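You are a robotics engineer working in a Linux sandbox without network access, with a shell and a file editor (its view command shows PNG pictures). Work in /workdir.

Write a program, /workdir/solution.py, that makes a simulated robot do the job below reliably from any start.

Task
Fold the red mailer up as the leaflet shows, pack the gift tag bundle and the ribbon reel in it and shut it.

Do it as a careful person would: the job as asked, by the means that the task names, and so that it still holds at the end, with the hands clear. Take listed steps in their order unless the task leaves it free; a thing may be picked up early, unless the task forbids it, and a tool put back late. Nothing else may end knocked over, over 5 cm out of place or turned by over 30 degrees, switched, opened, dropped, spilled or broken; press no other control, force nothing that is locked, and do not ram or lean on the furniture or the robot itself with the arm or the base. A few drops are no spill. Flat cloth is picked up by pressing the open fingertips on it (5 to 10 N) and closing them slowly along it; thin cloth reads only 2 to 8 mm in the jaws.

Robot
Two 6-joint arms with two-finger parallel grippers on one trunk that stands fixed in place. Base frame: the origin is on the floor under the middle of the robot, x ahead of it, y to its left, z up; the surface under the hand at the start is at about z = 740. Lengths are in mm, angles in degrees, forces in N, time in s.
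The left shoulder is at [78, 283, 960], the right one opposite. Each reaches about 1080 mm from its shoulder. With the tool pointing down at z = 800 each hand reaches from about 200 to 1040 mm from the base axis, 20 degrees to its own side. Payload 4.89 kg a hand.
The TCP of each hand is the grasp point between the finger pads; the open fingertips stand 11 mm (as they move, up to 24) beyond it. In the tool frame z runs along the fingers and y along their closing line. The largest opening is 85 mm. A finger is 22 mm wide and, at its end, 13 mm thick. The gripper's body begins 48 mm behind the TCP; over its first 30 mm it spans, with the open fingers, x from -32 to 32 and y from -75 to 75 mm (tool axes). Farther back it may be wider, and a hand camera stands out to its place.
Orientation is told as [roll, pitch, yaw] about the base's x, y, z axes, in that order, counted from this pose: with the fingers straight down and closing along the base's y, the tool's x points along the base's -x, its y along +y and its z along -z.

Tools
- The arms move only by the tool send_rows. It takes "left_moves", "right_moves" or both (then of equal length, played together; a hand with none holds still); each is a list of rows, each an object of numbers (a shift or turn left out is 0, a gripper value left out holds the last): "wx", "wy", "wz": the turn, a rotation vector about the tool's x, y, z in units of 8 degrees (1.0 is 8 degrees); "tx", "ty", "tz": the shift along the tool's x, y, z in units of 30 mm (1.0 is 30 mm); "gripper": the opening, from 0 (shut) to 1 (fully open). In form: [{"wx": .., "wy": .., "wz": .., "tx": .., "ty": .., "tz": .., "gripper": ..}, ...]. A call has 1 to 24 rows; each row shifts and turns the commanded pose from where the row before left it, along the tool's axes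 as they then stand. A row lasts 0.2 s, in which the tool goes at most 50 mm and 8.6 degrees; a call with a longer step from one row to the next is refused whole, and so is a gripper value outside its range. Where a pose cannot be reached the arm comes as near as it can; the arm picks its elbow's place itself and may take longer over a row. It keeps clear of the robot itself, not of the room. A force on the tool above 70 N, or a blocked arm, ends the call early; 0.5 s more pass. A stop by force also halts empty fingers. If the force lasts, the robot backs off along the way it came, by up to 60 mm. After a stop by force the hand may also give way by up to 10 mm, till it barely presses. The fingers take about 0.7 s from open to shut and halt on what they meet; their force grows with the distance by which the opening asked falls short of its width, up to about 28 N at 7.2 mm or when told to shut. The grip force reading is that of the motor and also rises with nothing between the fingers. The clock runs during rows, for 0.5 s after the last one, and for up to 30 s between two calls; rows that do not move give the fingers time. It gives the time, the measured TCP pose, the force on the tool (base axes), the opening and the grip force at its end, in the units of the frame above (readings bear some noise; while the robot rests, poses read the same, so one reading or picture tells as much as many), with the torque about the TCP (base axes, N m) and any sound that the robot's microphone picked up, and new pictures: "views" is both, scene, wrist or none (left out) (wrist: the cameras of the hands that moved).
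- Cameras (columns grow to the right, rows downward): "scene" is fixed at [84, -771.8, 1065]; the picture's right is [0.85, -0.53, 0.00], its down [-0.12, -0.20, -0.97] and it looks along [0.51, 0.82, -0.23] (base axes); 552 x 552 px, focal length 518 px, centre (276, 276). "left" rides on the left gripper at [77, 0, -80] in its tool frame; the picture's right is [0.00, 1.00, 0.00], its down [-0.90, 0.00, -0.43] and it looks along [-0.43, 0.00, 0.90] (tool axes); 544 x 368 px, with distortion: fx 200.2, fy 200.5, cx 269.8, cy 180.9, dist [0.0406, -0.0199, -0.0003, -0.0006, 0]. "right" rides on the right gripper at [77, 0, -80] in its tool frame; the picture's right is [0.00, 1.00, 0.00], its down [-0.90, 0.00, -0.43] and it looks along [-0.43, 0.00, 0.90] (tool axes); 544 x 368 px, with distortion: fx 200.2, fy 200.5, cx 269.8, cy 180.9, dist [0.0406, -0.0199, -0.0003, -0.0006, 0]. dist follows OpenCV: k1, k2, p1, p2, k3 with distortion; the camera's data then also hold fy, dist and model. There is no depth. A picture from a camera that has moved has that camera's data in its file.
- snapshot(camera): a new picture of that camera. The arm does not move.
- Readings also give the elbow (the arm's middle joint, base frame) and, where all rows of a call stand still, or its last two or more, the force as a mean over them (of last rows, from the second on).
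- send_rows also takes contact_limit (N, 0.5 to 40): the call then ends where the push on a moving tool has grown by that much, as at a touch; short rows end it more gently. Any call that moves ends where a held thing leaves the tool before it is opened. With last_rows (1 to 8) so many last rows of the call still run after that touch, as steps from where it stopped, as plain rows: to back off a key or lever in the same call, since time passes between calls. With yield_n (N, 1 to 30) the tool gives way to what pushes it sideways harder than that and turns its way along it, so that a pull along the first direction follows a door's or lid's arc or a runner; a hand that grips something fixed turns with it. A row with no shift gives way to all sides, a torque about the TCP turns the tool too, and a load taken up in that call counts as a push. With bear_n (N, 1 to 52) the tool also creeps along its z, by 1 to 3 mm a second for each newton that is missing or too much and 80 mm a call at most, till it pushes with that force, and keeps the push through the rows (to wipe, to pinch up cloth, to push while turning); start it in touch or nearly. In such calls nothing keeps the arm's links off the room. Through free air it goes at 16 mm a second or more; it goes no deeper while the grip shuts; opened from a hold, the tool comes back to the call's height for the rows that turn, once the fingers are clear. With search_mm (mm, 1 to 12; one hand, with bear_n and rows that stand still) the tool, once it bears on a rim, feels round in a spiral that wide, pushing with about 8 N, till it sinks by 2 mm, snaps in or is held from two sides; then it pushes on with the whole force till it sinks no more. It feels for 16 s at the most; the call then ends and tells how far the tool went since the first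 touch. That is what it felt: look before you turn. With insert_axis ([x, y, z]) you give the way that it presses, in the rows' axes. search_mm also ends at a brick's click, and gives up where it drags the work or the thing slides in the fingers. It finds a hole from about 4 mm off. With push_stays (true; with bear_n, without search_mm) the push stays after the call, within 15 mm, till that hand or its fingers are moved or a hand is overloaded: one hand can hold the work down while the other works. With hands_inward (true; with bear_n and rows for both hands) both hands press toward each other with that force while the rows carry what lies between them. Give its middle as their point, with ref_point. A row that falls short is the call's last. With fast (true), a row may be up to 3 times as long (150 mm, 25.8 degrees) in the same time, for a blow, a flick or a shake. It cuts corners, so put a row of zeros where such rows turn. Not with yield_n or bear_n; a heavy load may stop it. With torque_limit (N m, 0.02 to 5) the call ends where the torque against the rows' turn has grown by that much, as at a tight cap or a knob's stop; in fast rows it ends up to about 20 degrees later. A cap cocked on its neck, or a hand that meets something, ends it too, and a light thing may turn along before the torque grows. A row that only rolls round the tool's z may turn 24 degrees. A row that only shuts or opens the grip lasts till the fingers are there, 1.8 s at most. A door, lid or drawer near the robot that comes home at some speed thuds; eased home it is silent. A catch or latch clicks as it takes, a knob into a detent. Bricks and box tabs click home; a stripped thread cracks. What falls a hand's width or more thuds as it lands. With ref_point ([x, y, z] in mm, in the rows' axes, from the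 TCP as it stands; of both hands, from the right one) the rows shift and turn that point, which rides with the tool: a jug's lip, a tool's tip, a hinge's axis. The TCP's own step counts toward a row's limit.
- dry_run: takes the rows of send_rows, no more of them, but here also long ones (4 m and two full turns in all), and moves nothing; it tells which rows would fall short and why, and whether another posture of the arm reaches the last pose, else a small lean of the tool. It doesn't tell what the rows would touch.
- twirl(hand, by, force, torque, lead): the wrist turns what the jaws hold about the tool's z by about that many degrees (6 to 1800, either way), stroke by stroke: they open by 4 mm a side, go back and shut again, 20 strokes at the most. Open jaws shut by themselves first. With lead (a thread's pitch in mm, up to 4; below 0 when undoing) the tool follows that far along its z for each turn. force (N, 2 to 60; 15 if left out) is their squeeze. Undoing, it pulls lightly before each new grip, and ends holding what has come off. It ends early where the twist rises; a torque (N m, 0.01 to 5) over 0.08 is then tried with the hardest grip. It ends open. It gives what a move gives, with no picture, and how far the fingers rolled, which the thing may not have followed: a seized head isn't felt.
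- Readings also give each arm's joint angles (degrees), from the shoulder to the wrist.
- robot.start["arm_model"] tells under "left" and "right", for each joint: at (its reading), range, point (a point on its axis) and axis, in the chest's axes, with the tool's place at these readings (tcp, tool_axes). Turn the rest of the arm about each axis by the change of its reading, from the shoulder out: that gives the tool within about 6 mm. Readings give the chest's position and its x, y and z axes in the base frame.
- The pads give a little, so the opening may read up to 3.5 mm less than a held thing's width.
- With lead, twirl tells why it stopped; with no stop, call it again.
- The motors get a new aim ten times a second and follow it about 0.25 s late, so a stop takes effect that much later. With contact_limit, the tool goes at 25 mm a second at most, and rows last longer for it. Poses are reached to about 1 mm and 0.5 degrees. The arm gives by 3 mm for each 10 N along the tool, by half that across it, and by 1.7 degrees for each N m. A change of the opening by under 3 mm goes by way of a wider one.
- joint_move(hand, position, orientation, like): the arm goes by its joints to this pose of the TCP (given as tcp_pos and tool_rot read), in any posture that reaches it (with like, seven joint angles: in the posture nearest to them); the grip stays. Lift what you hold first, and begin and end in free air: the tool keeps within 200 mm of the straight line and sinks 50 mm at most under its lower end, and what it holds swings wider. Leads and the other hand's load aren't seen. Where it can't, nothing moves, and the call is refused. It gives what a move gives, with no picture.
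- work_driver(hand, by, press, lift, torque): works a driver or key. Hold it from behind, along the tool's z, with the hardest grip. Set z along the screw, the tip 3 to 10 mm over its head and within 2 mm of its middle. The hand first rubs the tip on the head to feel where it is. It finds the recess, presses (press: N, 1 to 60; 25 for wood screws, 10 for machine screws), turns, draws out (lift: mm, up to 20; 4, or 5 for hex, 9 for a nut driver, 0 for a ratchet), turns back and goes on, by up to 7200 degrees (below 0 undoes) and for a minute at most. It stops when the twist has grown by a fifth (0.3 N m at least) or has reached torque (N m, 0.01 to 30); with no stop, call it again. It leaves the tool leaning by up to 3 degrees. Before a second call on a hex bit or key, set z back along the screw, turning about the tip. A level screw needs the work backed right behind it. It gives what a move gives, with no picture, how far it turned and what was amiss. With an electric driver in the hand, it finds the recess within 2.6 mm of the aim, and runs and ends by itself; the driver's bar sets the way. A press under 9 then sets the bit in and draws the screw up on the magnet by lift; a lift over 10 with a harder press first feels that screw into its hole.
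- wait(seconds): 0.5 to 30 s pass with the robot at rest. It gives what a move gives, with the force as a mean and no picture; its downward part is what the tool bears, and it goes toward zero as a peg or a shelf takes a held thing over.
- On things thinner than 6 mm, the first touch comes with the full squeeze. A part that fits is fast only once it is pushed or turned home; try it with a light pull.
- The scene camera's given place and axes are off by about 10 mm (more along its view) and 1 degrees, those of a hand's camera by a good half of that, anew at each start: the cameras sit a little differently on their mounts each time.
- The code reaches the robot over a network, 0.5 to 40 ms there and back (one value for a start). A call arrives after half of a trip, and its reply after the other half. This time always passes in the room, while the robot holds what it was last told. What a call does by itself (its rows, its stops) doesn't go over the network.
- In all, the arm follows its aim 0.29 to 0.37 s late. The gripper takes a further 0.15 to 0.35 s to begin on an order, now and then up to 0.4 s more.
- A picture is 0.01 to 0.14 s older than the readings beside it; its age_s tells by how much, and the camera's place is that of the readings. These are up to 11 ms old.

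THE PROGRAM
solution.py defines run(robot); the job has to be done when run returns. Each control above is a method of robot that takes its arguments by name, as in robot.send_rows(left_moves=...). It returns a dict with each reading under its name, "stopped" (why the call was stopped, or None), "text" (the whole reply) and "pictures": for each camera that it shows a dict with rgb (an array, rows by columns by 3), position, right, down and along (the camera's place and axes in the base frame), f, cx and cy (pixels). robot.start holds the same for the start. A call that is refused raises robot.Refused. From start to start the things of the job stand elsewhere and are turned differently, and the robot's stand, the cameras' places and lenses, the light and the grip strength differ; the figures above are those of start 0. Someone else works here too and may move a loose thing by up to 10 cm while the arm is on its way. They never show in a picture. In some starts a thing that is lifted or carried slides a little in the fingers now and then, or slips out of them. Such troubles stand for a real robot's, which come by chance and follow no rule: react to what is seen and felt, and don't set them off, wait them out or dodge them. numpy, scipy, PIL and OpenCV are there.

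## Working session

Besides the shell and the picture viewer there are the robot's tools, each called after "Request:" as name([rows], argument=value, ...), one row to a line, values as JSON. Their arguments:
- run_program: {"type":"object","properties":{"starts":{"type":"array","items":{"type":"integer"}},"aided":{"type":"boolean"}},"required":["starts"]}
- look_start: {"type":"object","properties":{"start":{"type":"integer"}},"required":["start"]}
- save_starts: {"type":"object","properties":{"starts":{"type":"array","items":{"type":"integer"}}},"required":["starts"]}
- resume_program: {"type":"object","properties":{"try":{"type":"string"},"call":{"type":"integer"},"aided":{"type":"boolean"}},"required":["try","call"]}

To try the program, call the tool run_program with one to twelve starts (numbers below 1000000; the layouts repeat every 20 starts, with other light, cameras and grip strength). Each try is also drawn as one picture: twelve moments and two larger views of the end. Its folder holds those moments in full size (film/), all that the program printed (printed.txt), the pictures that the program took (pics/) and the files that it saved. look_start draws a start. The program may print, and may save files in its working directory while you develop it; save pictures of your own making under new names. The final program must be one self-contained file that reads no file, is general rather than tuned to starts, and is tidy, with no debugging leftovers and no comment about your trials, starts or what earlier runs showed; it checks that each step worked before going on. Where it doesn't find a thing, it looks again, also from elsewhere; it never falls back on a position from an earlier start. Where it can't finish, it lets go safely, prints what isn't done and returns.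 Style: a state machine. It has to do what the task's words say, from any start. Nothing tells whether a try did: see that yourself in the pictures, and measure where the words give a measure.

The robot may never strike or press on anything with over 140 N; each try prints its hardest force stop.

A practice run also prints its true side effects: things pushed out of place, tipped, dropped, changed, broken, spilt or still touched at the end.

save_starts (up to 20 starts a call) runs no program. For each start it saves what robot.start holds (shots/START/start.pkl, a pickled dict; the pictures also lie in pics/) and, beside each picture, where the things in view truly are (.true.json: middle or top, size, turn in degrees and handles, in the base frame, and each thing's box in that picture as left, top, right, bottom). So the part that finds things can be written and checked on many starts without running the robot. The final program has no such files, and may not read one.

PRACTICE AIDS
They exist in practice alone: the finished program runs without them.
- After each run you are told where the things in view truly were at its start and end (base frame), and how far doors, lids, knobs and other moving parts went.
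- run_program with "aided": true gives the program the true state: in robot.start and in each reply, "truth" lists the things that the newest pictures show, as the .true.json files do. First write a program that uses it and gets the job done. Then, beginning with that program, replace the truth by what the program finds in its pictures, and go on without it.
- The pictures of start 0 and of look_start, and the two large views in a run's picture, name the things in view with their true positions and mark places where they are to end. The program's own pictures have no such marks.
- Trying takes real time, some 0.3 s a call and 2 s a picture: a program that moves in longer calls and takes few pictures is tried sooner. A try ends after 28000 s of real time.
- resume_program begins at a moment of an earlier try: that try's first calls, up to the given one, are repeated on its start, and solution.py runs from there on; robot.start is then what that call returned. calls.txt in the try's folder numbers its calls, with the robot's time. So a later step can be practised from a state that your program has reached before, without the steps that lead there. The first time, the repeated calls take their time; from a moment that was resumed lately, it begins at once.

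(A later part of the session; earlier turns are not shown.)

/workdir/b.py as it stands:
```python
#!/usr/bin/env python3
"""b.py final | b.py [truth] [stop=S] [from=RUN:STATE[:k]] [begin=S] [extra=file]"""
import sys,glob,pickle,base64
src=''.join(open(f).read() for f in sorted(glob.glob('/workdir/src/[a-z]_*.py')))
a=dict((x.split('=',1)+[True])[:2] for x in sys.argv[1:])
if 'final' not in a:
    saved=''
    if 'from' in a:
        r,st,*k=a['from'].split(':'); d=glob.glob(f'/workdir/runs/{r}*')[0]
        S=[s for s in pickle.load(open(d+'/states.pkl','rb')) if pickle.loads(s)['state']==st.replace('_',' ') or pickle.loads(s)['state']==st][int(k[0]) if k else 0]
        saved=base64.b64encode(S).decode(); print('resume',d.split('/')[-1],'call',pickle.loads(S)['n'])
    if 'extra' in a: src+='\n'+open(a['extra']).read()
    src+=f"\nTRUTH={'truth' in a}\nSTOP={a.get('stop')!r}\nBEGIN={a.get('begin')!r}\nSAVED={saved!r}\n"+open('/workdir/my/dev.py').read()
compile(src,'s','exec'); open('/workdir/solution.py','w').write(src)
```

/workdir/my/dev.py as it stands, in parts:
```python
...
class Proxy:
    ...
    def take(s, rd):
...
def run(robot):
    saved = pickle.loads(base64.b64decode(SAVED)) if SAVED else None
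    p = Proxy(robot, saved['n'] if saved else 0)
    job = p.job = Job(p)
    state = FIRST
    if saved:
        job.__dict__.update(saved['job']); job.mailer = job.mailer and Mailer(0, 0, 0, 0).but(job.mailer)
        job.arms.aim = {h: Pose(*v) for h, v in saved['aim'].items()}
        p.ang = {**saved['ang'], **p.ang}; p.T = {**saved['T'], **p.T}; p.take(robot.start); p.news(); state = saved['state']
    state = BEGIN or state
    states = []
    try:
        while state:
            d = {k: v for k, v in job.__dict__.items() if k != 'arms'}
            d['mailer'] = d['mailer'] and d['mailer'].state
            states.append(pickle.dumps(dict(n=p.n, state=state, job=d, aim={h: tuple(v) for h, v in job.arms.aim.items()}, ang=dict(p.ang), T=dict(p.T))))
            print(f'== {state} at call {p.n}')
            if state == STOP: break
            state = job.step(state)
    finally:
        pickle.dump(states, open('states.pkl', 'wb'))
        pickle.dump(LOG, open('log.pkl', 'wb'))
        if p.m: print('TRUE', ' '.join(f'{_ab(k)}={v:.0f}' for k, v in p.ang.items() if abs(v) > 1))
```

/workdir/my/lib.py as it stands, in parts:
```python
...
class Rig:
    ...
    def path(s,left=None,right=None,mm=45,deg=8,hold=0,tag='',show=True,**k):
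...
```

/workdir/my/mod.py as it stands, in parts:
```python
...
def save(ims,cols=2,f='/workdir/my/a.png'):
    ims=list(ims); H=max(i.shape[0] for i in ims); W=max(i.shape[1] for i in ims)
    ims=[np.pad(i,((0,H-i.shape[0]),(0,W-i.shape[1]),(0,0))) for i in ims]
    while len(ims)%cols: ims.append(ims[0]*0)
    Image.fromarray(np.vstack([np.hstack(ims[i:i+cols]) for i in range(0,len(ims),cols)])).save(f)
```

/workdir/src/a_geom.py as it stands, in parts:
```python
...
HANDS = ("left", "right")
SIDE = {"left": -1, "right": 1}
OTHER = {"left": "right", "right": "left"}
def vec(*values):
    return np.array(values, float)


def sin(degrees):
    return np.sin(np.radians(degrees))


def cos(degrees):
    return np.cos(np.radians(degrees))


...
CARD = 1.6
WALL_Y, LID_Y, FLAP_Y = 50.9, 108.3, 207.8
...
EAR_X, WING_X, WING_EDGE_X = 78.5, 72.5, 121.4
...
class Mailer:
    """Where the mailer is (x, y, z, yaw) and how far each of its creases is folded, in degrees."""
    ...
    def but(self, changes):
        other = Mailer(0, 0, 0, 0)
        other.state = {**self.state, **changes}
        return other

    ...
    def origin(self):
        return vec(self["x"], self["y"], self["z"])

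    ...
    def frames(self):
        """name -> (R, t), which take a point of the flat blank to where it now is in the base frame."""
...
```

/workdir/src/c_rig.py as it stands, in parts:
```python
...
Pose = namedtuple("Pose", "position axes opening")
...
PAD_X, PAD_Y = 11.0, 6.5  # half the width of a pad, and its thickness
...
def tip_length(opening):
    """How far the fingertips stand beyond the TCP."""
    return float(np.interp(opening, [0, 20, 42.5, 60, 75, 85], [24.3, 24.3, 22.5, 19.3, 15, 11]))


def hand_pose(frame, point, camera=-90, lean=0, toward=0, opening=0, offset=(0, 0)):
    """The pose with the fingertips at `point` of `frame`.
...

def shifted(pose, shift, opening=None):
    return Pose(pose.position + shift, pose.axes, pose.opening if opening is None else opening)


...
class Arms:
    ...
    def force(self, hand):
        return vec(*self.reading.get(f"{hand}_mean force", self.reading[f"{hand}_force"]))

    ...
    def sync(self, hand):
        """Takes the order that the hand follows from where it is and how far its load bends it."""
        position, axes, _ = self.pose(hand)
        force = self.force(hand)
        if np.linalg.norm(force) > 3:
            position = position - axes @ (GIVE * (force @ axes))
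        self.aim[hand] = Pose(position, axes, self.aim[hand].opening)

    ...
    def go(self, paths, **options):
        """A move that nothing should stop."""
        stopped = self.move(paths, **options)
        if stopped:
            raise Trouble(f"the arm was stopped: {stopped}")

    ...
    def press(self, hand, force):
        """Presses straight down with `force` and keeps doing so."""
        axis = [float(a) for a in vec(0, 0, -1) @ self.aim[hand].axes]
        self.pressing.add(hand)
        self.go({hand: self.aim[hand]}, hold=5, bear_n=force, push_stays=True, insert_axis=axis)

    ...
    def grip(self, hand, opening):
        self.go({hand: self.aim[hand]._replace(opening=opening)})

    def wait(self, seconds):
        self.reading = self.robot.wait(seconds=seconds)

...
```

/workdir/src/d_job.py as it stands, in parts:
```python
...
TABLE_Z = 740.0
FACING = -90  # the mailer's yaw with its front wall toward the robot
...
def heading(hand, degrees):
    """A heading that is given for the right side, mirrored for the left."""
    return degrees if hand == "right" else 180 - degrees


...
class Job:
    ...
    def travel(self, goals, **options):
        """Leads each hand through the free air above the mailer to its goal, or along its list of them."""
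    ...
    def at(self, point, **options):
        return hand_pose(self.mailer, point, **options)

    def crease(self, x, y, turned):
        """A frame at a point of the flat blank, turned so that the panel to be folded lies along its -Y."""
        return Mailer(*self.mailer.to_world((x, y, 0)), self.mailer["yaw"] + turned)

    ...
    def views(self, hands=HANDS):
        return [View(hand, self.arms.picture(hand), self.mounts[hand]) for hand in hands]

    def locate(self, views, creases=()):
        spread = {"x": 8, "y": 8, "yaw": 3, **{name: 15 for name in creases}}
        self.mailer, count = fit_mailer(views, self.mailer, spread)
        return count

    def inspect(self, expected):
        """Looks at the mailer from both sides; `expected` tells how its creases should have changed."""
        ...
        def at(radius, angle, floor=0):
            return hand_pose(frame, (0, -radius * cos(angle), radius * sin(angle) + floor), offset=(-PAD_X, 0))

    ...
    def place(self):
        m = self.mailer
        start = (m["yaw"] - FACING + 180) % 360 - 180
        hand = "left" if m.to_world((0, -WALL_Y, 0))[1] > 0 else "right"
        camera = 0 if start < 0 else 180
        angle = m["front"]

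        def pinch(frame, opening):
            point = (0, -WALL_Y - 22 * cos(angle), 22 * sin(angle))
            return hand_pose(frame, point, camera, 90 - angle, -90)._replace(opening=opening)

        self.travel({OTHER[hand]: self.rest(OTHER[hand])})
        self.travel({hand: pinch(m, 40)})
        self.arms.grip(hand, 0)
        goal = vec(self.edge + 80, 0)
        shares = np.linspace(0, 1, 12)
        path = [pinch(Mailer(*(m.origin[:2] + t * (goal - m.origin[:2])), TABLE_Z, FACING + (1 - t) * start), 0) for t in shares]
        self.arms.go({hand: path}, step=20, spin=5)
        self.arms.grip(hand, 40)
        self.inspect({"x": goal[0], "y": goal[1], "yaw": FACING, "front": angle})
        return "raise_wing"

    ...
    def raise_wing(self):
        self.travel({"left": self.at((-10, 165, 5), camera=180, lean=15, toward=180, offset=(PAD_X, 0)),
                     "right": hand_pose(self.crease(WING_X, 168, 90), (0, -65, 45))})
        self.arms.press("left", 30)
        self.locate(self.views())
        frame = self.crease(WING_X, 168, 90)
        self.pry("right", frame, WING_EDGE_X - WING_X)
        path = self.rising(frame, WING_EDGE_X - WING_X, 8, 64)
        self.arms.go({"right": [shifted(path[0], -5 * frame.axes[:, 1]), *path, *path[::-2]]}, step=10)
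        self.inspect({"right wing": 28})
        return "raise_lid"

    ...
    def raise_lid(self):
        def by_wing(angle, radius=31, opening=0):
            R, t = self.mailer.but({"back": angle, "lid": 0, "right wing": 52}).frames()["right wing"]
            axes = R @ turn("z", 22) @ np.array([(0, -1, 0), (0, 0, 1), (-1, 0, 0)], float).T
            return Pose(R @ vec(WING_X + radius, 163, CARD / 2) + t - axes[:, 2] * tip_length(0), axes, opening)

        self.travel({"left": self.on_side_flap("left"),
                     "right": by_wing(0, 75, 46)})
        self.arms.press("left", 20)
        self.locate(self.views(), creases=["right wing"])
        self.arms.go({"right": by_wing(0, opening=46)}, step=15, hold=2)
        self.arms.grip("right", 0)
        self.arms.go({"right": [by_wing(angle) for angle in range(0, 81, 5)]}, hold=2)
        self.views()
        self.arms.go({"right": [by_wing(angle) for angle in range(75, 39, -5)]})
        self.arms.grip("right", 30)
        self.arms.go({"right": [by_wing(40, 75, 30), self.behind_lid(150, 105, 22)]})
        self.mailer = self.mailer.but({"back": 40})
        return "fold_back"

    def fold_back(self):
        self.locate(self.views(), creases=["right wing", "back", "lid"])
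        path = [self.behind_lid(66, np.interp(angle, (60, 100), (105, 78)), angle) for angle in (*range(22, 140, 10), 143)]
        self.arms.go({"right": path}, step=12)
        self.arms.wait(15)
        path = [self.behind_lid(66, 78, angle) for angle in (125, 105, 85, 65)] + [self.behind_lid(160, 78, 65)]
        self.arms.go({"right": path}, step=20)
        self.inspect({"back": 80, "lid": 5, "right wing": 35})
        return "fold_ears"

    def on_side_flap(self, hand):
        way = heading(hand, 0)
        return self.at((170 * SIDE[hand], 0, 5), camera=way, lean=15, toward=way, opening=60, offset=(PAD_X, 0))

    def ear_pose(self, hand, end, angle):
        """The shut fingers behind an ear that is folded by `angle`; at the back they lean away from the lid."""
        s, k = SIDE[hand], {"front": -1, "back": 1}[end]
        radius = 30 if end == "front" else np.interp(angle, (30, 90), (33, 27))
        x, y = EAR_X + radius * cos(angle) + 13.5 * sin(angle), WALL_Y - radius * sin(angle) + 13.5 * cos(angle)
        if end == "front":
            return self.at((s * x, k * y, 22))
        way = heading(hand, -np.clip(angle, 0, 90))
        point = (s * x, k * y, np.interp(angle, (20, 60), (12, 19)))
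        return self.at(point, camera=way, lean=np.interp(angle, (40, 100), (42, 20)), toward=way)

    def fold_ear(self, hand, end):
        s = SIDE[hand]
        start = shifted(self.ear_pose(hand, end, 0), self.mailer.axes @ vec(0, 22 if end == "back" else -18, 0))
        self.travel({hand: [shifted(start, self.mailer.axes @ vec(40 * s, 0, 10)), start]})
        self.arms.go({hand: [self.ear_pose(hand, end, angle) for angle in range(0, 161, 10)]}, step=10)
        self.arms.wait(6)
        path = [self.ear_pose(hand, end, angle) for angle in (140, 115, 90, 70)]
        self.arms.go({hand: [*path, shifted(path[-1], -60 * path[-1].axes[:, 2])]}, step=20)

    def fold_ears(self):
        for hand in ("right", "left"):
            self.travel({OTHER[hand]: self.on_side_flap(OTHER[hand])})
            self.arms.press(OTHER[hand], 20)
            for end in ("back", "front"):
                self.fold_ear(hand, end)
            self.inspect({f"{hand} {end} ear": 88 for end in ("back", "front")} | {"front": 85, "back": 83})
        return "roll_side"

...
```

```bash
cd /workdir; python3 - <<'EOF'
s=open('src/c_rig.py').read()
s=s.replace('''def shifted(''','''def clasp(mailer, panel, point, origin, camera, opening=0):
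    """The pose with the fingers astride `panel` and, once shut, their tips at its `point`.

    They come from the heading `origin`, and the camera is to the left (1) or right (-1) of that heading.
    Point and heading are those of the flat blank."""
    R, t = mailer.frames()[panel]
    x, z = camera * vec(-sin(origin), cos(origin), 0), -vec(cos(origin), sin(origin), 0)
    axes = R @ np.array([x, np.cross(z, x), z]).T
    return Pose(R @ vec(*point, CARD / 2) + t - axes[:, 2] * tip_length(0), axes, opening)


def backed(pose, distance, opening=None):
    return shifted(pose, -distance * pose.axes[:, 2], opening)


def shifted(''',1)
open('src/c_rig.py','w').write(s)
s=open('src/d_job.py').read()
a=s.index('        def by_wing'); b=s.index('        self.travel({"left": self.on_side_flap("left"),')
s=s[:a]+'''        def by_wing(angle, radius=31, opening=0):
            mailer = self.mailer.but({"back": angle, "lid": 0, "right wing": 52})
            return clasp(mailer, "right wing", (WING_X + radius, 163), 22, -1, opening)

'''+s[b:]
a=s.index('        def pinch(frame'); b=s.index('        self.travel({OTHER[hand]: self.rest')
s=s[:a]+'''        def pinch(mailer, opening):
            return clasp(mailer, "front", (0, -WALL_Y - 22), -90, 1 if start < 0 else -1, opening)

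'''+s[b:]
s=s.replace('''        camera = 0 if start < 0 else 180
        angle = m["front"]
''','')
s=s.replace('''[pinch(Mailer(*(m.origin[:2] + t * (goal - m.origin[:2])), TABLE_Z, FACING + (1 - t) * start), 0) for t in shares]''','''[pinch(m.but({"x": m["x"] + t * (goal[0] - m["x"]), "y": m["y"] + t * (goal[1] - m["y"]),
                             "yaw": FACING + (1 - t) * start}), 0) for t in shares]''').replace('"front": angle})','"front": m["front"]})')
a=s.index('    def ear_pose'); b=s.index('    def fold_ear(')
s=s[:a]+'''    def ear_pose(self, hand, end, angle):
        """The shut fingers behind an ear that is folded by `angle`.

        At the back they lean away from the lid, and from the ear too, so that they push low on it."""
        def over(angles, values):
            return np.interp(angle, angles, values)

        radius, gap = (30, 13.5) if end == "front" else (over((40, 110), (35, 30)), over((90, 140), (11, 14)))
        x = SIDE[hand] * (EAR_X + radius * cos(angle) + gap * sin(angle))
        y = WALL_Y - radius * sin(angle) + gap * cos(angle)
        if end == "front":
            return self.at((x, -y, 23))
        return self.at((x, y, 12), camera=heading(hand, over((0, 50, 90, 120), (0, -40, -80, -90))),
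                       lean=over((30, 90), (38, 26)), toward=heading(hand, over((0, 50, 90, 130), (28, -15, -50, -80))))

    def hold_front(self, hand):
        """Takes the front wall near the hand's own end, which keeps both it and the mailer in place."""
        s = SIDE[hand]
        pose = clasp(self.mailer.but({"front": 86}), "front", (47 * s, -WALL_Y - 30), -90 + 28 * s, s, 35)
        self.travel({hand: [backed(pose, 50), pose]})
        self.arms.grip(hand, 0)

    def let_go(self, hand, opening=35, distance=50):
        self.arms.grip(hand, opening)
        self.arms.go({hand: backed(self.arms.aim[hand], distance)})

'''+s[b:]
s=s.replace('''            self.travel({OTHER[hand]: self.on_side_flap(OTHER[hand])})
            self.arms.press(OTHER[hand], 20)
            for end in ("back", "front"):
                self.fold_ear(hand, end)
''','''            self.hold_front(OTHER[hand])
            for end in ("back", "front"):
                self.fold_ear(hand, end)
            self.let_go(OTHER[hand])
''').replace('[*path, shifted(path[-1], -60 * path[-1].axes[:, 2])]','[*path, backed(path[-1], 60)]')
s=s.replace('''        self.arms.press("left", 20)
        self.locate(self.views(), creases=["right wing"])''','''        self.arms.press("left", 30)
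        self.locate(self.views(), creases=["right wing"])''').replace('(*range(22, 140, 10), 143)','(*range(22, 140, 10), 146)').replace('self.arms.wait(15)','self.arms.wait(25)')
open('src/d_job.py','w').write(s)
EOF
./b.py truth from=020:fold_back
```

```text
resume 020_start17 call 69
```

Request:
resume_program(try="020_start17", call=69, aided=true)

```text
start 17: the program crashed; ended at 176 s after 7 calls; force stops 0; side effects: none; picture: runs/022_start17/film.png
truly, at the start (base frame, mm): red mailer middle [630.0, -1.0, 741.0], turned -81.0 degrees; gift tag bundle middle [768.0, 221.0, 748.0], turned 45.0 degrees; red mailer inside top [634.0, 0.0, 742.0], turned -81.0 degrees; ribbon reel middle [583.0, -248.0, 749.0], turned 157.0 degrees; red mailer left inner wall middle [604.0, 167.0, 741.0], turned to -0.0 degrees (shut 90.0, open 0.0); red mailer right inner wall middle [655.0, -170.0, 741.0], turned to -0.0 degrees (shut 90.0, open 0.0); red mailer left wall top middle [608.0, 138.0, 741.0], turned to -0.0 degrees (shut 90.0, open 0.0); red mailer right wall top middle [651.0, -140.0, 741.0], turned to -0.0 degrees (shut 90.0, open 0.0); red mailer left outer wall middle [613.0, 107.0, 741.0], turned to -0.0 degrees (shut 90.0, open 0.0); red mailer right outer wall middle [646.0, -109.0, 741.0], turned to -0.0 degrees (shut 90.0, open 0.0); red mailer left back ear middle [691.0, 110.0, 741.0], turned to 0.0 degrees (shut 90.0, open 0.0); red mailer left front ear middle [537.0, 87.0, 741.0], turned to -0.0 degrees (shut 90.0, open 0.0); red mailer right back ear middle [722.0, -89.0, 741.0], turned to 0.0 degrees (shut 90.0, open 0.0); red mailer right front ear middle [568.0, -112.0, 741.0], turned to -0.0 degrees (shut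 90.0, open 0.0); red mailer left lid wing middle [773.0, 115.0, 741.0], turned to 0.0 degrees (shut 90.0, open 0.0); red mailer right lid wing middle [801.0, -70.0, 741.0], turned to 0.0 degrees (shut 90.0, open 0.0)
truly, at the end (base frame, mm): red mailer middle [511.0, 0.0, 741.0], turned -92.0 degrees; gift tag bundle middle [506.0, 330.0, 748.0], turned 0.0 degrees; red mailer inside top [515.0, 0.0, 742.0], turned -92.0 degrees; ribbon reel middle [507.0, -310.0, 749.0], turned 157.0 degrees; red mailer left inner wall middle [517.0, 170.0, 741.0], turned to 0.7 degrees (shut 90.0, open 0.0); red mailer left wall top middle [516.0, 140.0, 741.0], turned to -0.7 degrees (shut 90.0, open 0.0); red mailer left outer wall middle [515.0, 109.0, 741.0], turned to 0.0 degrees (shut 90.0, open 0.0); red mailer left back ear middle [567.0, 99.0, 768.0], turned to -0.9 degrees (shut 90.0, open 0.0); red mailer left front ear middle [459.0, 102.0, 767.0], turned to -0.3 degrees (shut 90.0, open 0.0); red mailer right lid wing middle [555.0, -94.0, 849.0], turned to 21.4 degrees (shut 90.0, open 0.0); red mailer left lid wing middle [568.0, 92.0, 849.0], turned to 0.9 degrees (shut 90.0, open 0.0); red mailer right back ear middle [561.0, -102.0, 768.0], turned to -0.9 degrees (shut 90.0, open 0.0); red mailer right inner wall middle [506.0, -171.0, 741.0], turned to 0.0 degrees (shut 90.0, open 0.0); red mailer right wall top middle [507.0, -140.0, 741.0], turned to 0.0 degrees (shut 90.0, open 0.0); red mailer right outer wall middle [508.0, -110.0, 741.0], turned to 0.1 degrees (shut 90.0, open 0.0); red mailer back wall middle [563.0, -2.0, 770.0], turned to 87.9 degrees (shut 90.0, open 0.0)
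truly, parts that move: red mailer left inner wall turns from 90 (shut) to 0 (open) degrees: -0 at the start, -0 to 2 on the way, 0.7 at the end; red mailer right inner wall turns from 90 (shut) to 0 (open) degrees: -0 at the start, -0 to -0 on the way, 0 at the end; red mailer left wall top turns from 90 (shut) to 0 (open) degrees: -0 at the start, -0.7 to 1.4 on the way, -0.7 at the end; red mailer right wall top turns from 90 (shut) to 0 (open) degrees: -0 at the start, -0.1 to -0 on the way, 0 at the end; red mailer left outer wall turns from 90 (shut) to 0 (open) degrees: -0 at the start, -3.1 to 1.6 on the way, 0 at the end; red mailer right outer wall turns from 90 (shut) to 0 (open) degrees: -0 at the start, -0 to 0.1 on the way, 0.1 at the end; red mailer left back ear turns from 90 (shut) to 0 (open) degrees: 0 at the start, -13.8 to 0.6 on the way, -0.9 at the end; red mailer left front ear turns from 90 (shut) to 0 (open) degrees: -0 at the start, -0.3 to -0 on the way, -0.3 at the end
== fold_back at call 69
   locate #71 222 0.5s err(-0.2,-0.7,-0.5) 
#72 144s fold_back R(67,40,74.8)o0 F(2.8,0.4,1.5) back=108 lid=3
#73 146s fold_back R(67,1,47.2)o0 F(1.7,5.4,5.6) LBE=-5 RBE=-5 RW=14 front=82 back=145 lid=9
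#74 171s wait<fold_back L(-161,-3,3.8)o62 F(-0.7,-1.8,21.1) R(68,0,45.7)o0 F(3.2,1.4,2.9) LBE=-14 RBE=-14 front=80 back=147 lid=6 M[511, 0, 741, -92, 0]
#75 175s fold_back R(162,99,67.3)o0 LBE=-1 RBE=-1 RW=21 back=88
#76 176s travel<inspect L(-162,-1,34.2)o60 F(-0.9,0.6,-1.7) R(163,101,93.6)o0 F(0.1,0.5,-1.6) STOP:stopped in row 3 (left hand): the held thing left the tool; the commanded pose is now the measured one
TRUE RW=21 front=80 back=88 lid=6
Traceback (most recent call last):
  File "solution.py", line 897, in run
    state = job.step(state)
  File "solution.py", line 507, in step
    return getattr(self, state)()
           ~~~~~~~~~~~~~~~~~~~~^^
  File "solution.py", line 702, in fold_back
    self.inspect({"back": 80, "lid": 5, "right wing": 35})
    ~~~~~~~~~~~~^^^^^^^^^^^^^^^^^^^^^^^^^^^^^^^^^^^^^^^^^^
  File "solution.py", line 546, in inspect
    self.travel({hand: hand_pose(frame, (125 * s, 10, height), heading(hand, -50), 10, heading(hand, -50), WIDEST)
    ~~~~~~~~~~~^^^^^^^^^^^^^^^^^^^^^^^^^^^^^^^^^^^^^^^^^^^^^^^^^^^^^^^^^^^^^^^^^^^^^^^^^^^^^^^^^^^^^^^^^^^^^^^^^^^
  File "solution.py", line 521, in travel
    self.arms.go(paths, hold=2, **options)
    ~~~~~~~~~~~~^^^^^^^^^^^^^^^^^^^^^^^^^^
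  File "solution.py", line 436, in go
    raise Trouble(f"the arm was stopped: {stopped}")
<run_path>.Trouble: the arm was stopped: stopped in row 3 (left hand): the held thing left the tool; the commanded pose is now the measured one
```

```bash
cd /workdir; python3 - <<'EOF'
s=open('my/dev.py').read()
s=s.replace("""        p.ang = {**saved""","""        job.arms.pressing = {h for h in HANDS if job.arms.force(h)[2] > 8}
        p.ang = {**saved""")
open('my/dev.py','w').write(s)
s=open('src/d_job.py').read()
s=s.replace('''        self.inspect({"back": 80, "lid": 5, "right wing": 35})
''','''        self.mailer = self.mailer.but({"back": 87, "lid": 2})
        frame = self.crease(15, -WALL_Y, 0)
        path = [hand_pose(frame, (0, y, z), offset=(-PAD_X, 0)) for y, z in ((-35, 35), (0, 35), (15, 32), (27, 26), (34, 23))]
        self.travel({"right": path[0]})
        self.arms.go({"right": path}, step=10)
        self.arms.wait(20)
        self.arms.go({"right": [hand_pose(frame, (0, y, z), offset=(-PAD_X, 0)) for y, z in ((15, 38), (-25, 45))]}, step=15)
        self.inspect({"front": 86, "back": 87, "lid": 2, "right wing": 22})
''')
open('src/d_job.py','w').write(s)
EOF
./b.py truth from=020:fold_back
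```

```text
resume 020_start17 call 69
```

Request:
resume_program(try="020_start17", call=69, aided=true)

```text
start 17: the program ran to its end; ended at 309 s after 47 calls; force stops 0; side effects: none; picture: runs/023_start17/film.png
truly, at the start (base frame, mm): red mailer middle [630.0, -1.0, 741.0], turned -81.0 degrees; gift tag bundle middle [768.0, 221.0, 748.0], turned 45.0 degrees; red mailer inside top [634.0, 0.0, 742.0], turned -81.0 degrees; ribbon reel middle [583.0, -248.0, 749.0], turned 157.0 degrees; red mailer left inner wall middle [604.0, 167.0, 741.0], turned to -0.0 degrees (shut 90.0, open 0.0); red mailer right inner wall middle [655.0, -170.0, 741.0], turned to -0.0 degrees (shut 90.0, open 0.0); red mailer left wall top middle [608.0, 138.0, 741.0], turned to -0.0 degrees (shut 90.0, open 0.0); red mailer right wall top middle [651.0, -140.0, 741.0], turned to -0.0 degrees (shut 90.0, open 0.0); red mailer left outer wall middle [613.0, 107.0, 741.0], turned to -0.0 degrees (shut 90.0, open 0.0); red mailer right outer wall middle [646.0, -109.0, 741.0], turned to -0.0 degrees (shut 90.0, open 0.0); red mailer left back ear middle [691.0, 110.0, 741.0], turned to 0.0 degrees (shut 90.0, open 0.0); red mailer left front ear middle [537.0, 87.0, 741.0], turned to -0.0 degrees (shut 90.0, open 0.0); red mailer right back ear middle [722.0, -89.0, 741.0], turned to 0.0 degrees (shut 90.0, open 0.0); red mailer right front ear middle [568.0, -112.0, 741.0], turned to -0.0 degrees (shut 90.0, open 0.0); red mailer left lid wing middle [773.0, 115.0, 741.0], turned to 0.0 degrees (shut 90.0, open 0.0); red mailer right lid wing middle [801.0, -70.0, 741.0], turned to 0.0 degrees (shut 90.0, open 0.0)
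truly, at the end (base frame, mm): red mailer middle [517.0, 1.0, 741.0], turned -90.0 degrees; gift tag bundle middle [506.0, 330.0, 748.0], turned 0.0 degrees; red mailer inside top [521.0, 1.0, 742.0], turned -90.0 degrees; ribbon reel middle [507.0, -310.0, 749.0], turned 157.0 degrees; red mailer right lid wing middle [571.0, -79.0, 851.0], turned to 69.9 degrees (shut 90.0, open 0.0); red mailer left lid wing middle [589.0, 95.0, 847.0], turned to 0.7 degrees (shut 90.0, open 0.0); red mailer tuck flap middle [605.0, 1.0, 919.0], turned to 0.3 degrees (shut 90.0, open 0.0); red mailer lid middle [590.0, 1.0, 846.0], turned to -0.4 degrees (shut 90.0, open 0.0); red mailer left back ear middle [551.0, 80.0, 772.0], turned to 88.3 degrees (shut 90.0, open 0.0); red mailer right back ear middle [551.0, -78.0, 772.0], turned to 89.6 degrees (shut 90.0, open 0.0); red mailer left front ear middle [476.0, 97.0, 769.0], turned to 35.3 degrees (shut 90.0, open 0.0); red mailer right front ear middle [476.0, -96.0, 769.0], turned to 32.9 degrees (shut 90.0, open 0.0); red mailer left wall top middle [516.0, 141.0, 741.0], turned to -0.2 degrees (shut 90.0, open 0.0); red mailer left outer wall middle [516.0, 110.0, 741.0], turned to -0.0 degrees (shut 90.0, open 0.0); red mailer right wall top middle [517.0, -139.0, 742.0], turned to 0.1 degrees (shut 90.0, open 0.0); red mailer right outer wall middle [517.0, -109.0, 741.0], turned to 0.6 degrees (shut 90.0, open 0.0)
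truly, parts that move: red mailer left inner wall turns from 90 (shut) to 0 (open) degrees: -0 at the start, -0 to 0.8 on the way, 0.3 at the end; red mailer right inner wall turns from 90 (shut) to 0 (open) degrees: -0 at the start, -0 to -0 on the way, 0 at the end; red mailer left wall top turns from 90 (shut) to 0 (open) degrees: -0 at the start, -0.7 to -0 on the way, -0.2 at the end; red mailer right wall top turns from 90 (shut) to 0 (open) degrees: -0 at the start, -0.1 to 0.1 on the way, 0.1 at the end; red mailer left outer wall turns from 90 (shut) to 0 (open) degrees: -0 at the start, -0 to 0.8 on the way, -0 at the end; red mailer right outer wall turns from 90 (shut) to 0 (open) degrees: -0 at the start, -0 to 1.1 on the way, 0.6 at the end; red mailer left back ear turns from 90 (shut) to 0 (open) degrees: 0 at the start, -13.6 to 151.8 on the way, 88.3 at the end; red mailer left front ear turns from 90 (shut) to 0 (open) degrees: -0 at the start, -11.7 to 35.3 on the way, 35.3 at the end
#78 202s wait<fold_back L(-161,-3,3.8)o62 F(0.1,-0.3,20.3) R(17,-28,23.6)o0 F(0.8,-3.2,2.8) LFE=-12 RFE=-12 front=147
#79 204s fold_back R(15,-87,44.4)o0 LFE=-1 RFE=-1 front=88
#80 205s ease_off<travel L(-162,-5,6.8)o60 STOP:stopped in row 4 (left hand): the held thing left the tool; the commanded pose is now the measured one
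#81 206s ease_off<travel L(-160,-2,15.3)o60
#82 210s travel<inspect L(-123,7,244.8)o85 R(127,10,242.9)o85
   locate #84 646 0.6s err(-1.0,-0.5,-0.2) 
== fold_ears at call 84
#85 215s travel<hold_front L(-50,-54,32.0)o35
#86 217s grip<hold_front L(-49,-53,31.1)o2
#87 221s travel<fold_ear R(113,83,13.6)o0 front=86
#88 226s fold_ear<fold_ears R(74,20,11.7)o0 F(1.7,0.2,0.1) RBE=122 RW=89 back=86
#89 228s fold_ear<fold_ears R(56,28,11.1)o0 F(1.0,-0.0,0.9) RBE=155 RW=122 back=82
#90 234s wait<fold_ear L(-49,-53,31.1)o2 R(56,28,11.1)o0
#91 237s fold_ear<fold_ears R(126,9,63.8)o0 RBE=91 RW=71
#92 241s travel<fold_ear R(109,-82,21.9)o0
#93 246s fold_ear<fold_ears R(61,-65,21.9)o0 F(5.9,-9.9,0.1) RFE=1 front=94 back=80 M[529, 22, 741, -71, 0]
#94 252s wait<fold_ear L(-49,-49,31.2)o9 F(-6.0,9.8,-0.0) R(62,-63,21.9)o0 F(5.9,-9.7,0.8)
#95 254s fold_ear<fold_ears R(102,-26,83.0)o0 RFE=33 front=86 back=78 M[516, 1, 741, -90, 0]
#96 255s grip<let_go L(-49,-53,32.3)o35
#97 256s let_go<fold_ears L(-73,-55,75.2)o35
#98 260s travel<inspect L(-124,10,243.1)o85 R(125,12,243.4)o85
   locate #100 547 0.7s err(-1.0,-0.1,-0.2) RFE:91/33 RW:22/70
#101 265s travel<hold_front R(47,-52,31.5)o35
#102 266s grip<hold_front R(47,-53,30.6)o2
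#103 270s travel<fold_ear L(-109,83,14.0)o0
#104 276s fold_ear<fold_ears L(-77,17,10.9)o0 LBE=115 back=87
#105 277s fold_ear<fold_ears L(-57,26,9.9)o0 LBE=152 back=84
#106 284s wait<fold_ear L(-57,26,10.0)o0 R(46,-53,30.6)o2
#107 286s fold_ear<fold_ears L(-127,5,61.4)o0 LBE=89
#108 290s travel<fold_ear L(-112,-83,22.3)o0 back=82
#109 295s fold_ear<fold_ears L(-61,-65,20.1)o0 F(-6.2,-11.1,0.3) LFE=1 front=93 back=81 M[528, -21, 741, -108, 0]
#110 301s wait<fold_ear L(-62,-63,20.1)o0 F(-6.1,-10.3,0.5) R(45,-50,30.8)o9 F(6.2,10.2,-0.0)
#111 303s fold_ear<fold_ears L(-100,-29,81.1)o0 LFE=35 front=86 back=78 M[517, 1, 743, -90, 1]
#112 304s grip<let_go R(48,-53,32.0)o35 M[517, 1, 741, -90, 0]
#113 305s let_go<fold_ears R(71,-57,76.7)o35
#114 309s travel<inspect L(-124,9,241.2)o85 R(127,9,242.6)o85 lid=-0
   locate #116 638 0.7s err(-0.8,-0.4,0.2) LFE:87/35
== roll_side at call 116
TRUE LBE=88 LFE=35 RBE=90 RFE=33 RW=70 front=86 back=79
```

```bash
cd /workdir; ls runs/023_start17/film; python3 - <<'EOF'
from PIL import Image
import glob
fs=sorted(glob.glob('/workdir/runs/023_start17/film/*.png'))
ims=[Image.open(f).convert('RGB') for f in fs]
print(ims[0].size)
W=Image.new('RGB',(1500,1000))
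for k,i in enumerate([5,6,7,8,9,10]):
    W.paste(ims[i].crop((100,200,400,500)).resize((500,500),Image.LANCZOS) if ims[i].size[0]<600 else ims[i].resize((500,375)),(500*(k%3),500*(k//3)))
W.save('/workdir/my/a.png')
EOF
```

```text
00_134s.png
01_144s.png
02_171s.png
03_182s.png
04_202s.png
05_215s.png
06_241s.png
07_254s.png
08_270s.png
09_286s.png
10_303s.png
11_309s.png
(640, 400)
```

View /workdir/my/a.png

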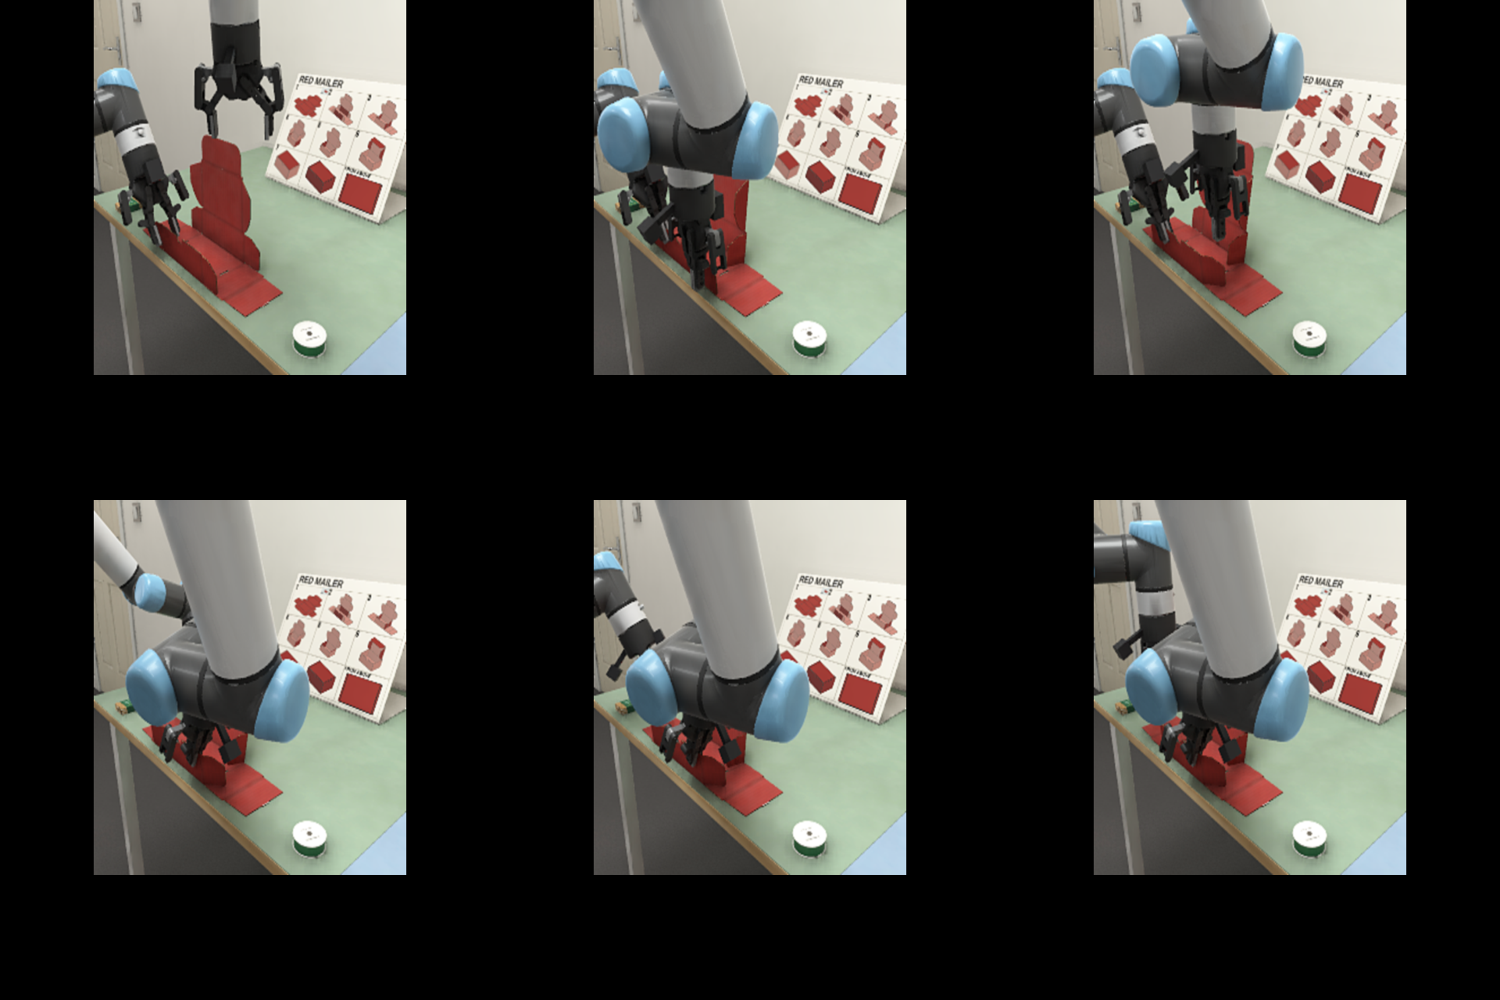

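```bash
cd /workdir; cat > my/x.py <<'EOF'
def x(self):
    for h in HANDS: self.arms.sync(h)
    self.arms.aim['right']=self.arms.aim['right']._replace(opening=0)
    self.arms.robot.take(self.arms.robot.r.snapshot(camera='scene'))
    self.mailer=self.arms.robot.m
    for a in (0,10,20,30,40,50,60):
        self.arms.go({"right": self.ear_pose('right','front',a)}, step=8, hold=4, views="wrist")
        print(self.arms.reading['right_ft_torque'], self.arms.reading['right_mean force'])
Job.x=x
EOF
./b.py truth from=023:fold_ears begin=x extra=my/x.py
```

```text
resume 023_start17 call 84
```

Request:
resume_program(try="023_start17", call=92, aided=true)

```text
start 17: the program ran to its end; ended at 253 s after 8 calls; force stops 0; side effects: gift mailer front is still touched; gift mailer right front ear is still touched; picture: runs/024_start17/film.png
truly, at the start (base frame, mm): red mailer middle [630.0, -1.0, 741.0], turned -81.0 degrees; gift tag bundle middle [768.0, 221.0, 748.0], turned 45.0 degrees; red mailer inside top [634.0, 0.0, 742.0], turned -81.0 degrees; ribbon reel middle [583.0, -248.0, 749.0], turned 157.0 degrees; red mailer left inner wall middle [604.0, 167.0, 741.0], turned to -0.0 degrees (shut 90.0, open 0.0); red mailer right inner wall middle [655.0, -170.0, 741.0], turned to -0.0 degrees (shut 90.0, open 0.0); red mailer left wall top middle [608.0, 138.0, 741.0], turned to -0.0 degrees (shut 90.0, open 0.0); red mailer right wall top middle [651.0, -140.0, 741.0], turned to -0.0 degrees (shut 90.0, open 0.0); red mailer left outer wall middle [613.0, 107.0, 741.0], turned to -0.0 degrees (shut 90.0, open 0.0); red mailer right outer wall middle [646.0, -109.0, 741.0], turned to -0.0 degrees (shut 90.0, open 0.0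); red mailer left back ear middle [691.0, 110.0, 741.0], turned to 0.0 degrees (shut 90.0, open 0.0); red mailer left front ear middle [537.0, 87.0, 741.0], turned to -0.0 degrees (shut 90.0, open 0.0); red mailer right back ear middle [722.0, -89.0, 741.0], turned to 0.0 degrees (shut 90.0, open 0.0); red mailer right front ear middle [568.0, -112.0, 741.0], turned to -0.0 degrees (shut 90.0, open 0.0); red mailer left lid wing middle [773.0, 115.0, 741.0], turned to 0.0 degrees (shut 90.0, open 0.0); red mailer right lid wing middle [801.0, -70.0, 741.0], turned to 0.0 degrees (shut 90.0, open 0.0)
truly, at the end (base frame, mm): red mailer middle [525.0, 13.0, 741.0], turned -79.0 degrees; gift tag bundle middle [506.0, 330.0, 748.0], turned 0.0 degrees; red mailer inside top [529.0, 13.0, 742.0], turned -79.0 degrees; ribbon reel middle [507.0, -310.0, 749.0], turned 157.0 degrees; red mailer right front ear middle [496.0, -95.0, 768.0], turned to 6.0 degrees (shut 90.0, open 0.0); red mailer left front ear middle [456.0, 102.0, 768.0], turned to -0.8 degrees (shut 90.0, open 0.0); red mailer front wall middle [475.0, 3.0, 769.0], turned to 90.2 degrees (shut 90.0, open 0.0); red mailer right outer wall middle [546.0, -95.0, 741.0], turned to 0.0 degrees (shut 90.0, open 0.0); red mailer right wall top middle [551.0, -125.0, 742.0], turned to 0.0 degrees (shut 90.0, open 0.0); red mailer left outer wall middle [504.0, 120.0, 741.0], turned to 0.1 degrees (shut 90.0, open 0.0); red mailer right inner wall middle [557.0, -155.0, 742.0], turned to -0.0 degrees (shut 90.0, open 0.0); red mailer right back ear middle [573.0, -58.0, 771.0], turned to 90.8 degrees (shut 90.0, open 0.0); red mailer left wall top middle [498.0, 150.0, 741.0], turned to -0.3 degrees (shut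 90.0, open 0.0); red mailer left back ear middle [561.0, 122.0, 767.0], turned to -0.8 degrees (shut 90.0, open 0.0); red mailer back wall middle [580.0, 23.0, 769.0], turned to 80.4 degrees (shut 90.0, open 0.0); red mailer right lid wing middle [588.0, -56.0, 851.0], turned to 70.9 degrees (shut 90.0, open 0.0)
truly, parts that move: red mailer left inner wall turns from 90 (shut) to 0 (open) degrees: -0 at the start, -0 to 0.8 on the way, 0.3 at the end; red mailer right inner wall turns from 90 (shut) to 0 (open) degrees: -0 at the start, -0 to -0 on the way, -0 at the end; red mailer left wall top turns from 90 (shut) to 0 (open) degrees: -0 at the start, -0.7 to -0 on the way, -0.3 at the end; red mailer right wall top turns from 90 (shut) to 0 (open) degrees: -0 at the start, -0.1 to 0.1 on the way, 0 at the end; red mailer left outer wall turns from 90 (shut) to 0 (open) degrees: -0 at the start, -0 to 0.2 on the way, 0.1 at the end; red mailer right outer wall turns from 90 (shut) to 0 (open) degrees: -0 at the start, -0 to -0 on the way, 0 at the end; red mailer left back ear turns from 90 (shut) to 0 (open) degrees: 0 at the start, -13.6 to 0.6 on the way, -0.8 at the end; red mailer left front ear turns from 90 (shut) to 0 (open) degrees: -0 at the start, -11.7 to -0 on the way, -0.8 at the end
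== x at call 84
#85 243s x R(107,-64,23.1)o0 RFE=8 RW=71
[-0.01, -0.05, 0.04] [-0.77, -0.43, 0.0]
#86 245s x R(109,-62,23.0)o0 F(-1.1,-1.9,-0.2) RFE=14
[0.02, 0.01, 0.01] [-1.93, 1.05, -0.19]
#87 246s x R(109,-62,22.9)o0 F(-2.4,-5.2,0.8) M[520, 2, 741, -88, 0]
[-0.01, -0.05, 0.14] [-5.23, 2.17, 0.77]
#88 248s x R(109,-63,22.9)o0 F(-3.3,-5.9,0.8) RFE=12 M[522, 5, 741, -85, 0]
[0.0, -0.07, 0.22] [-6.13, 2.74, 0.76]
#89 250s x R(109,-62,22.9)o0 F(-2.3,-6.7,0.8) RFE=10 front=88 M[523, 7, 741, -83, 0]
[0.0, -0.05, 0.16] [-6.93, 1.51, 0.8]
#90 251s x R(108,-63,22.8)o0 F(-0.1,-7.0,1.2) RFE=8 M[524, 10, 741, -81, 0]
[0.04, -0.09, 0.2] [-6.97, -1.0, 1.19]
#91 253s x R(107,-63,22.8)o0 F(2.8,-7.2,0.5) RFE=6 front=90 M[525, 13, 741, -79, 0]
[0.02, -0.08, 0.15] [-6.54, -4.14, 0.47]
TRUE RBE=91 RFE=6 RW=71 front=90 back=80 lid=1
```

```bash
cd /workdir; python3 - <<'EOF'
from PIL import Image
import glob
fs=sorted(glob.glob('/workdir/runs/024_start17/pics/*right.png'))[-6:]
W=Image.new('RGB',(1320,600))
for k,f in enumerate(fs): W.paste(Image.open(f).convert('RGB').crop((162,110,382,260)).resize((440,300),Image.LANCZOS),(440*(k%3),300*(k//3)))
W.save('/workdir/my/a.png')
EOF
```

```text
(no output)
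```

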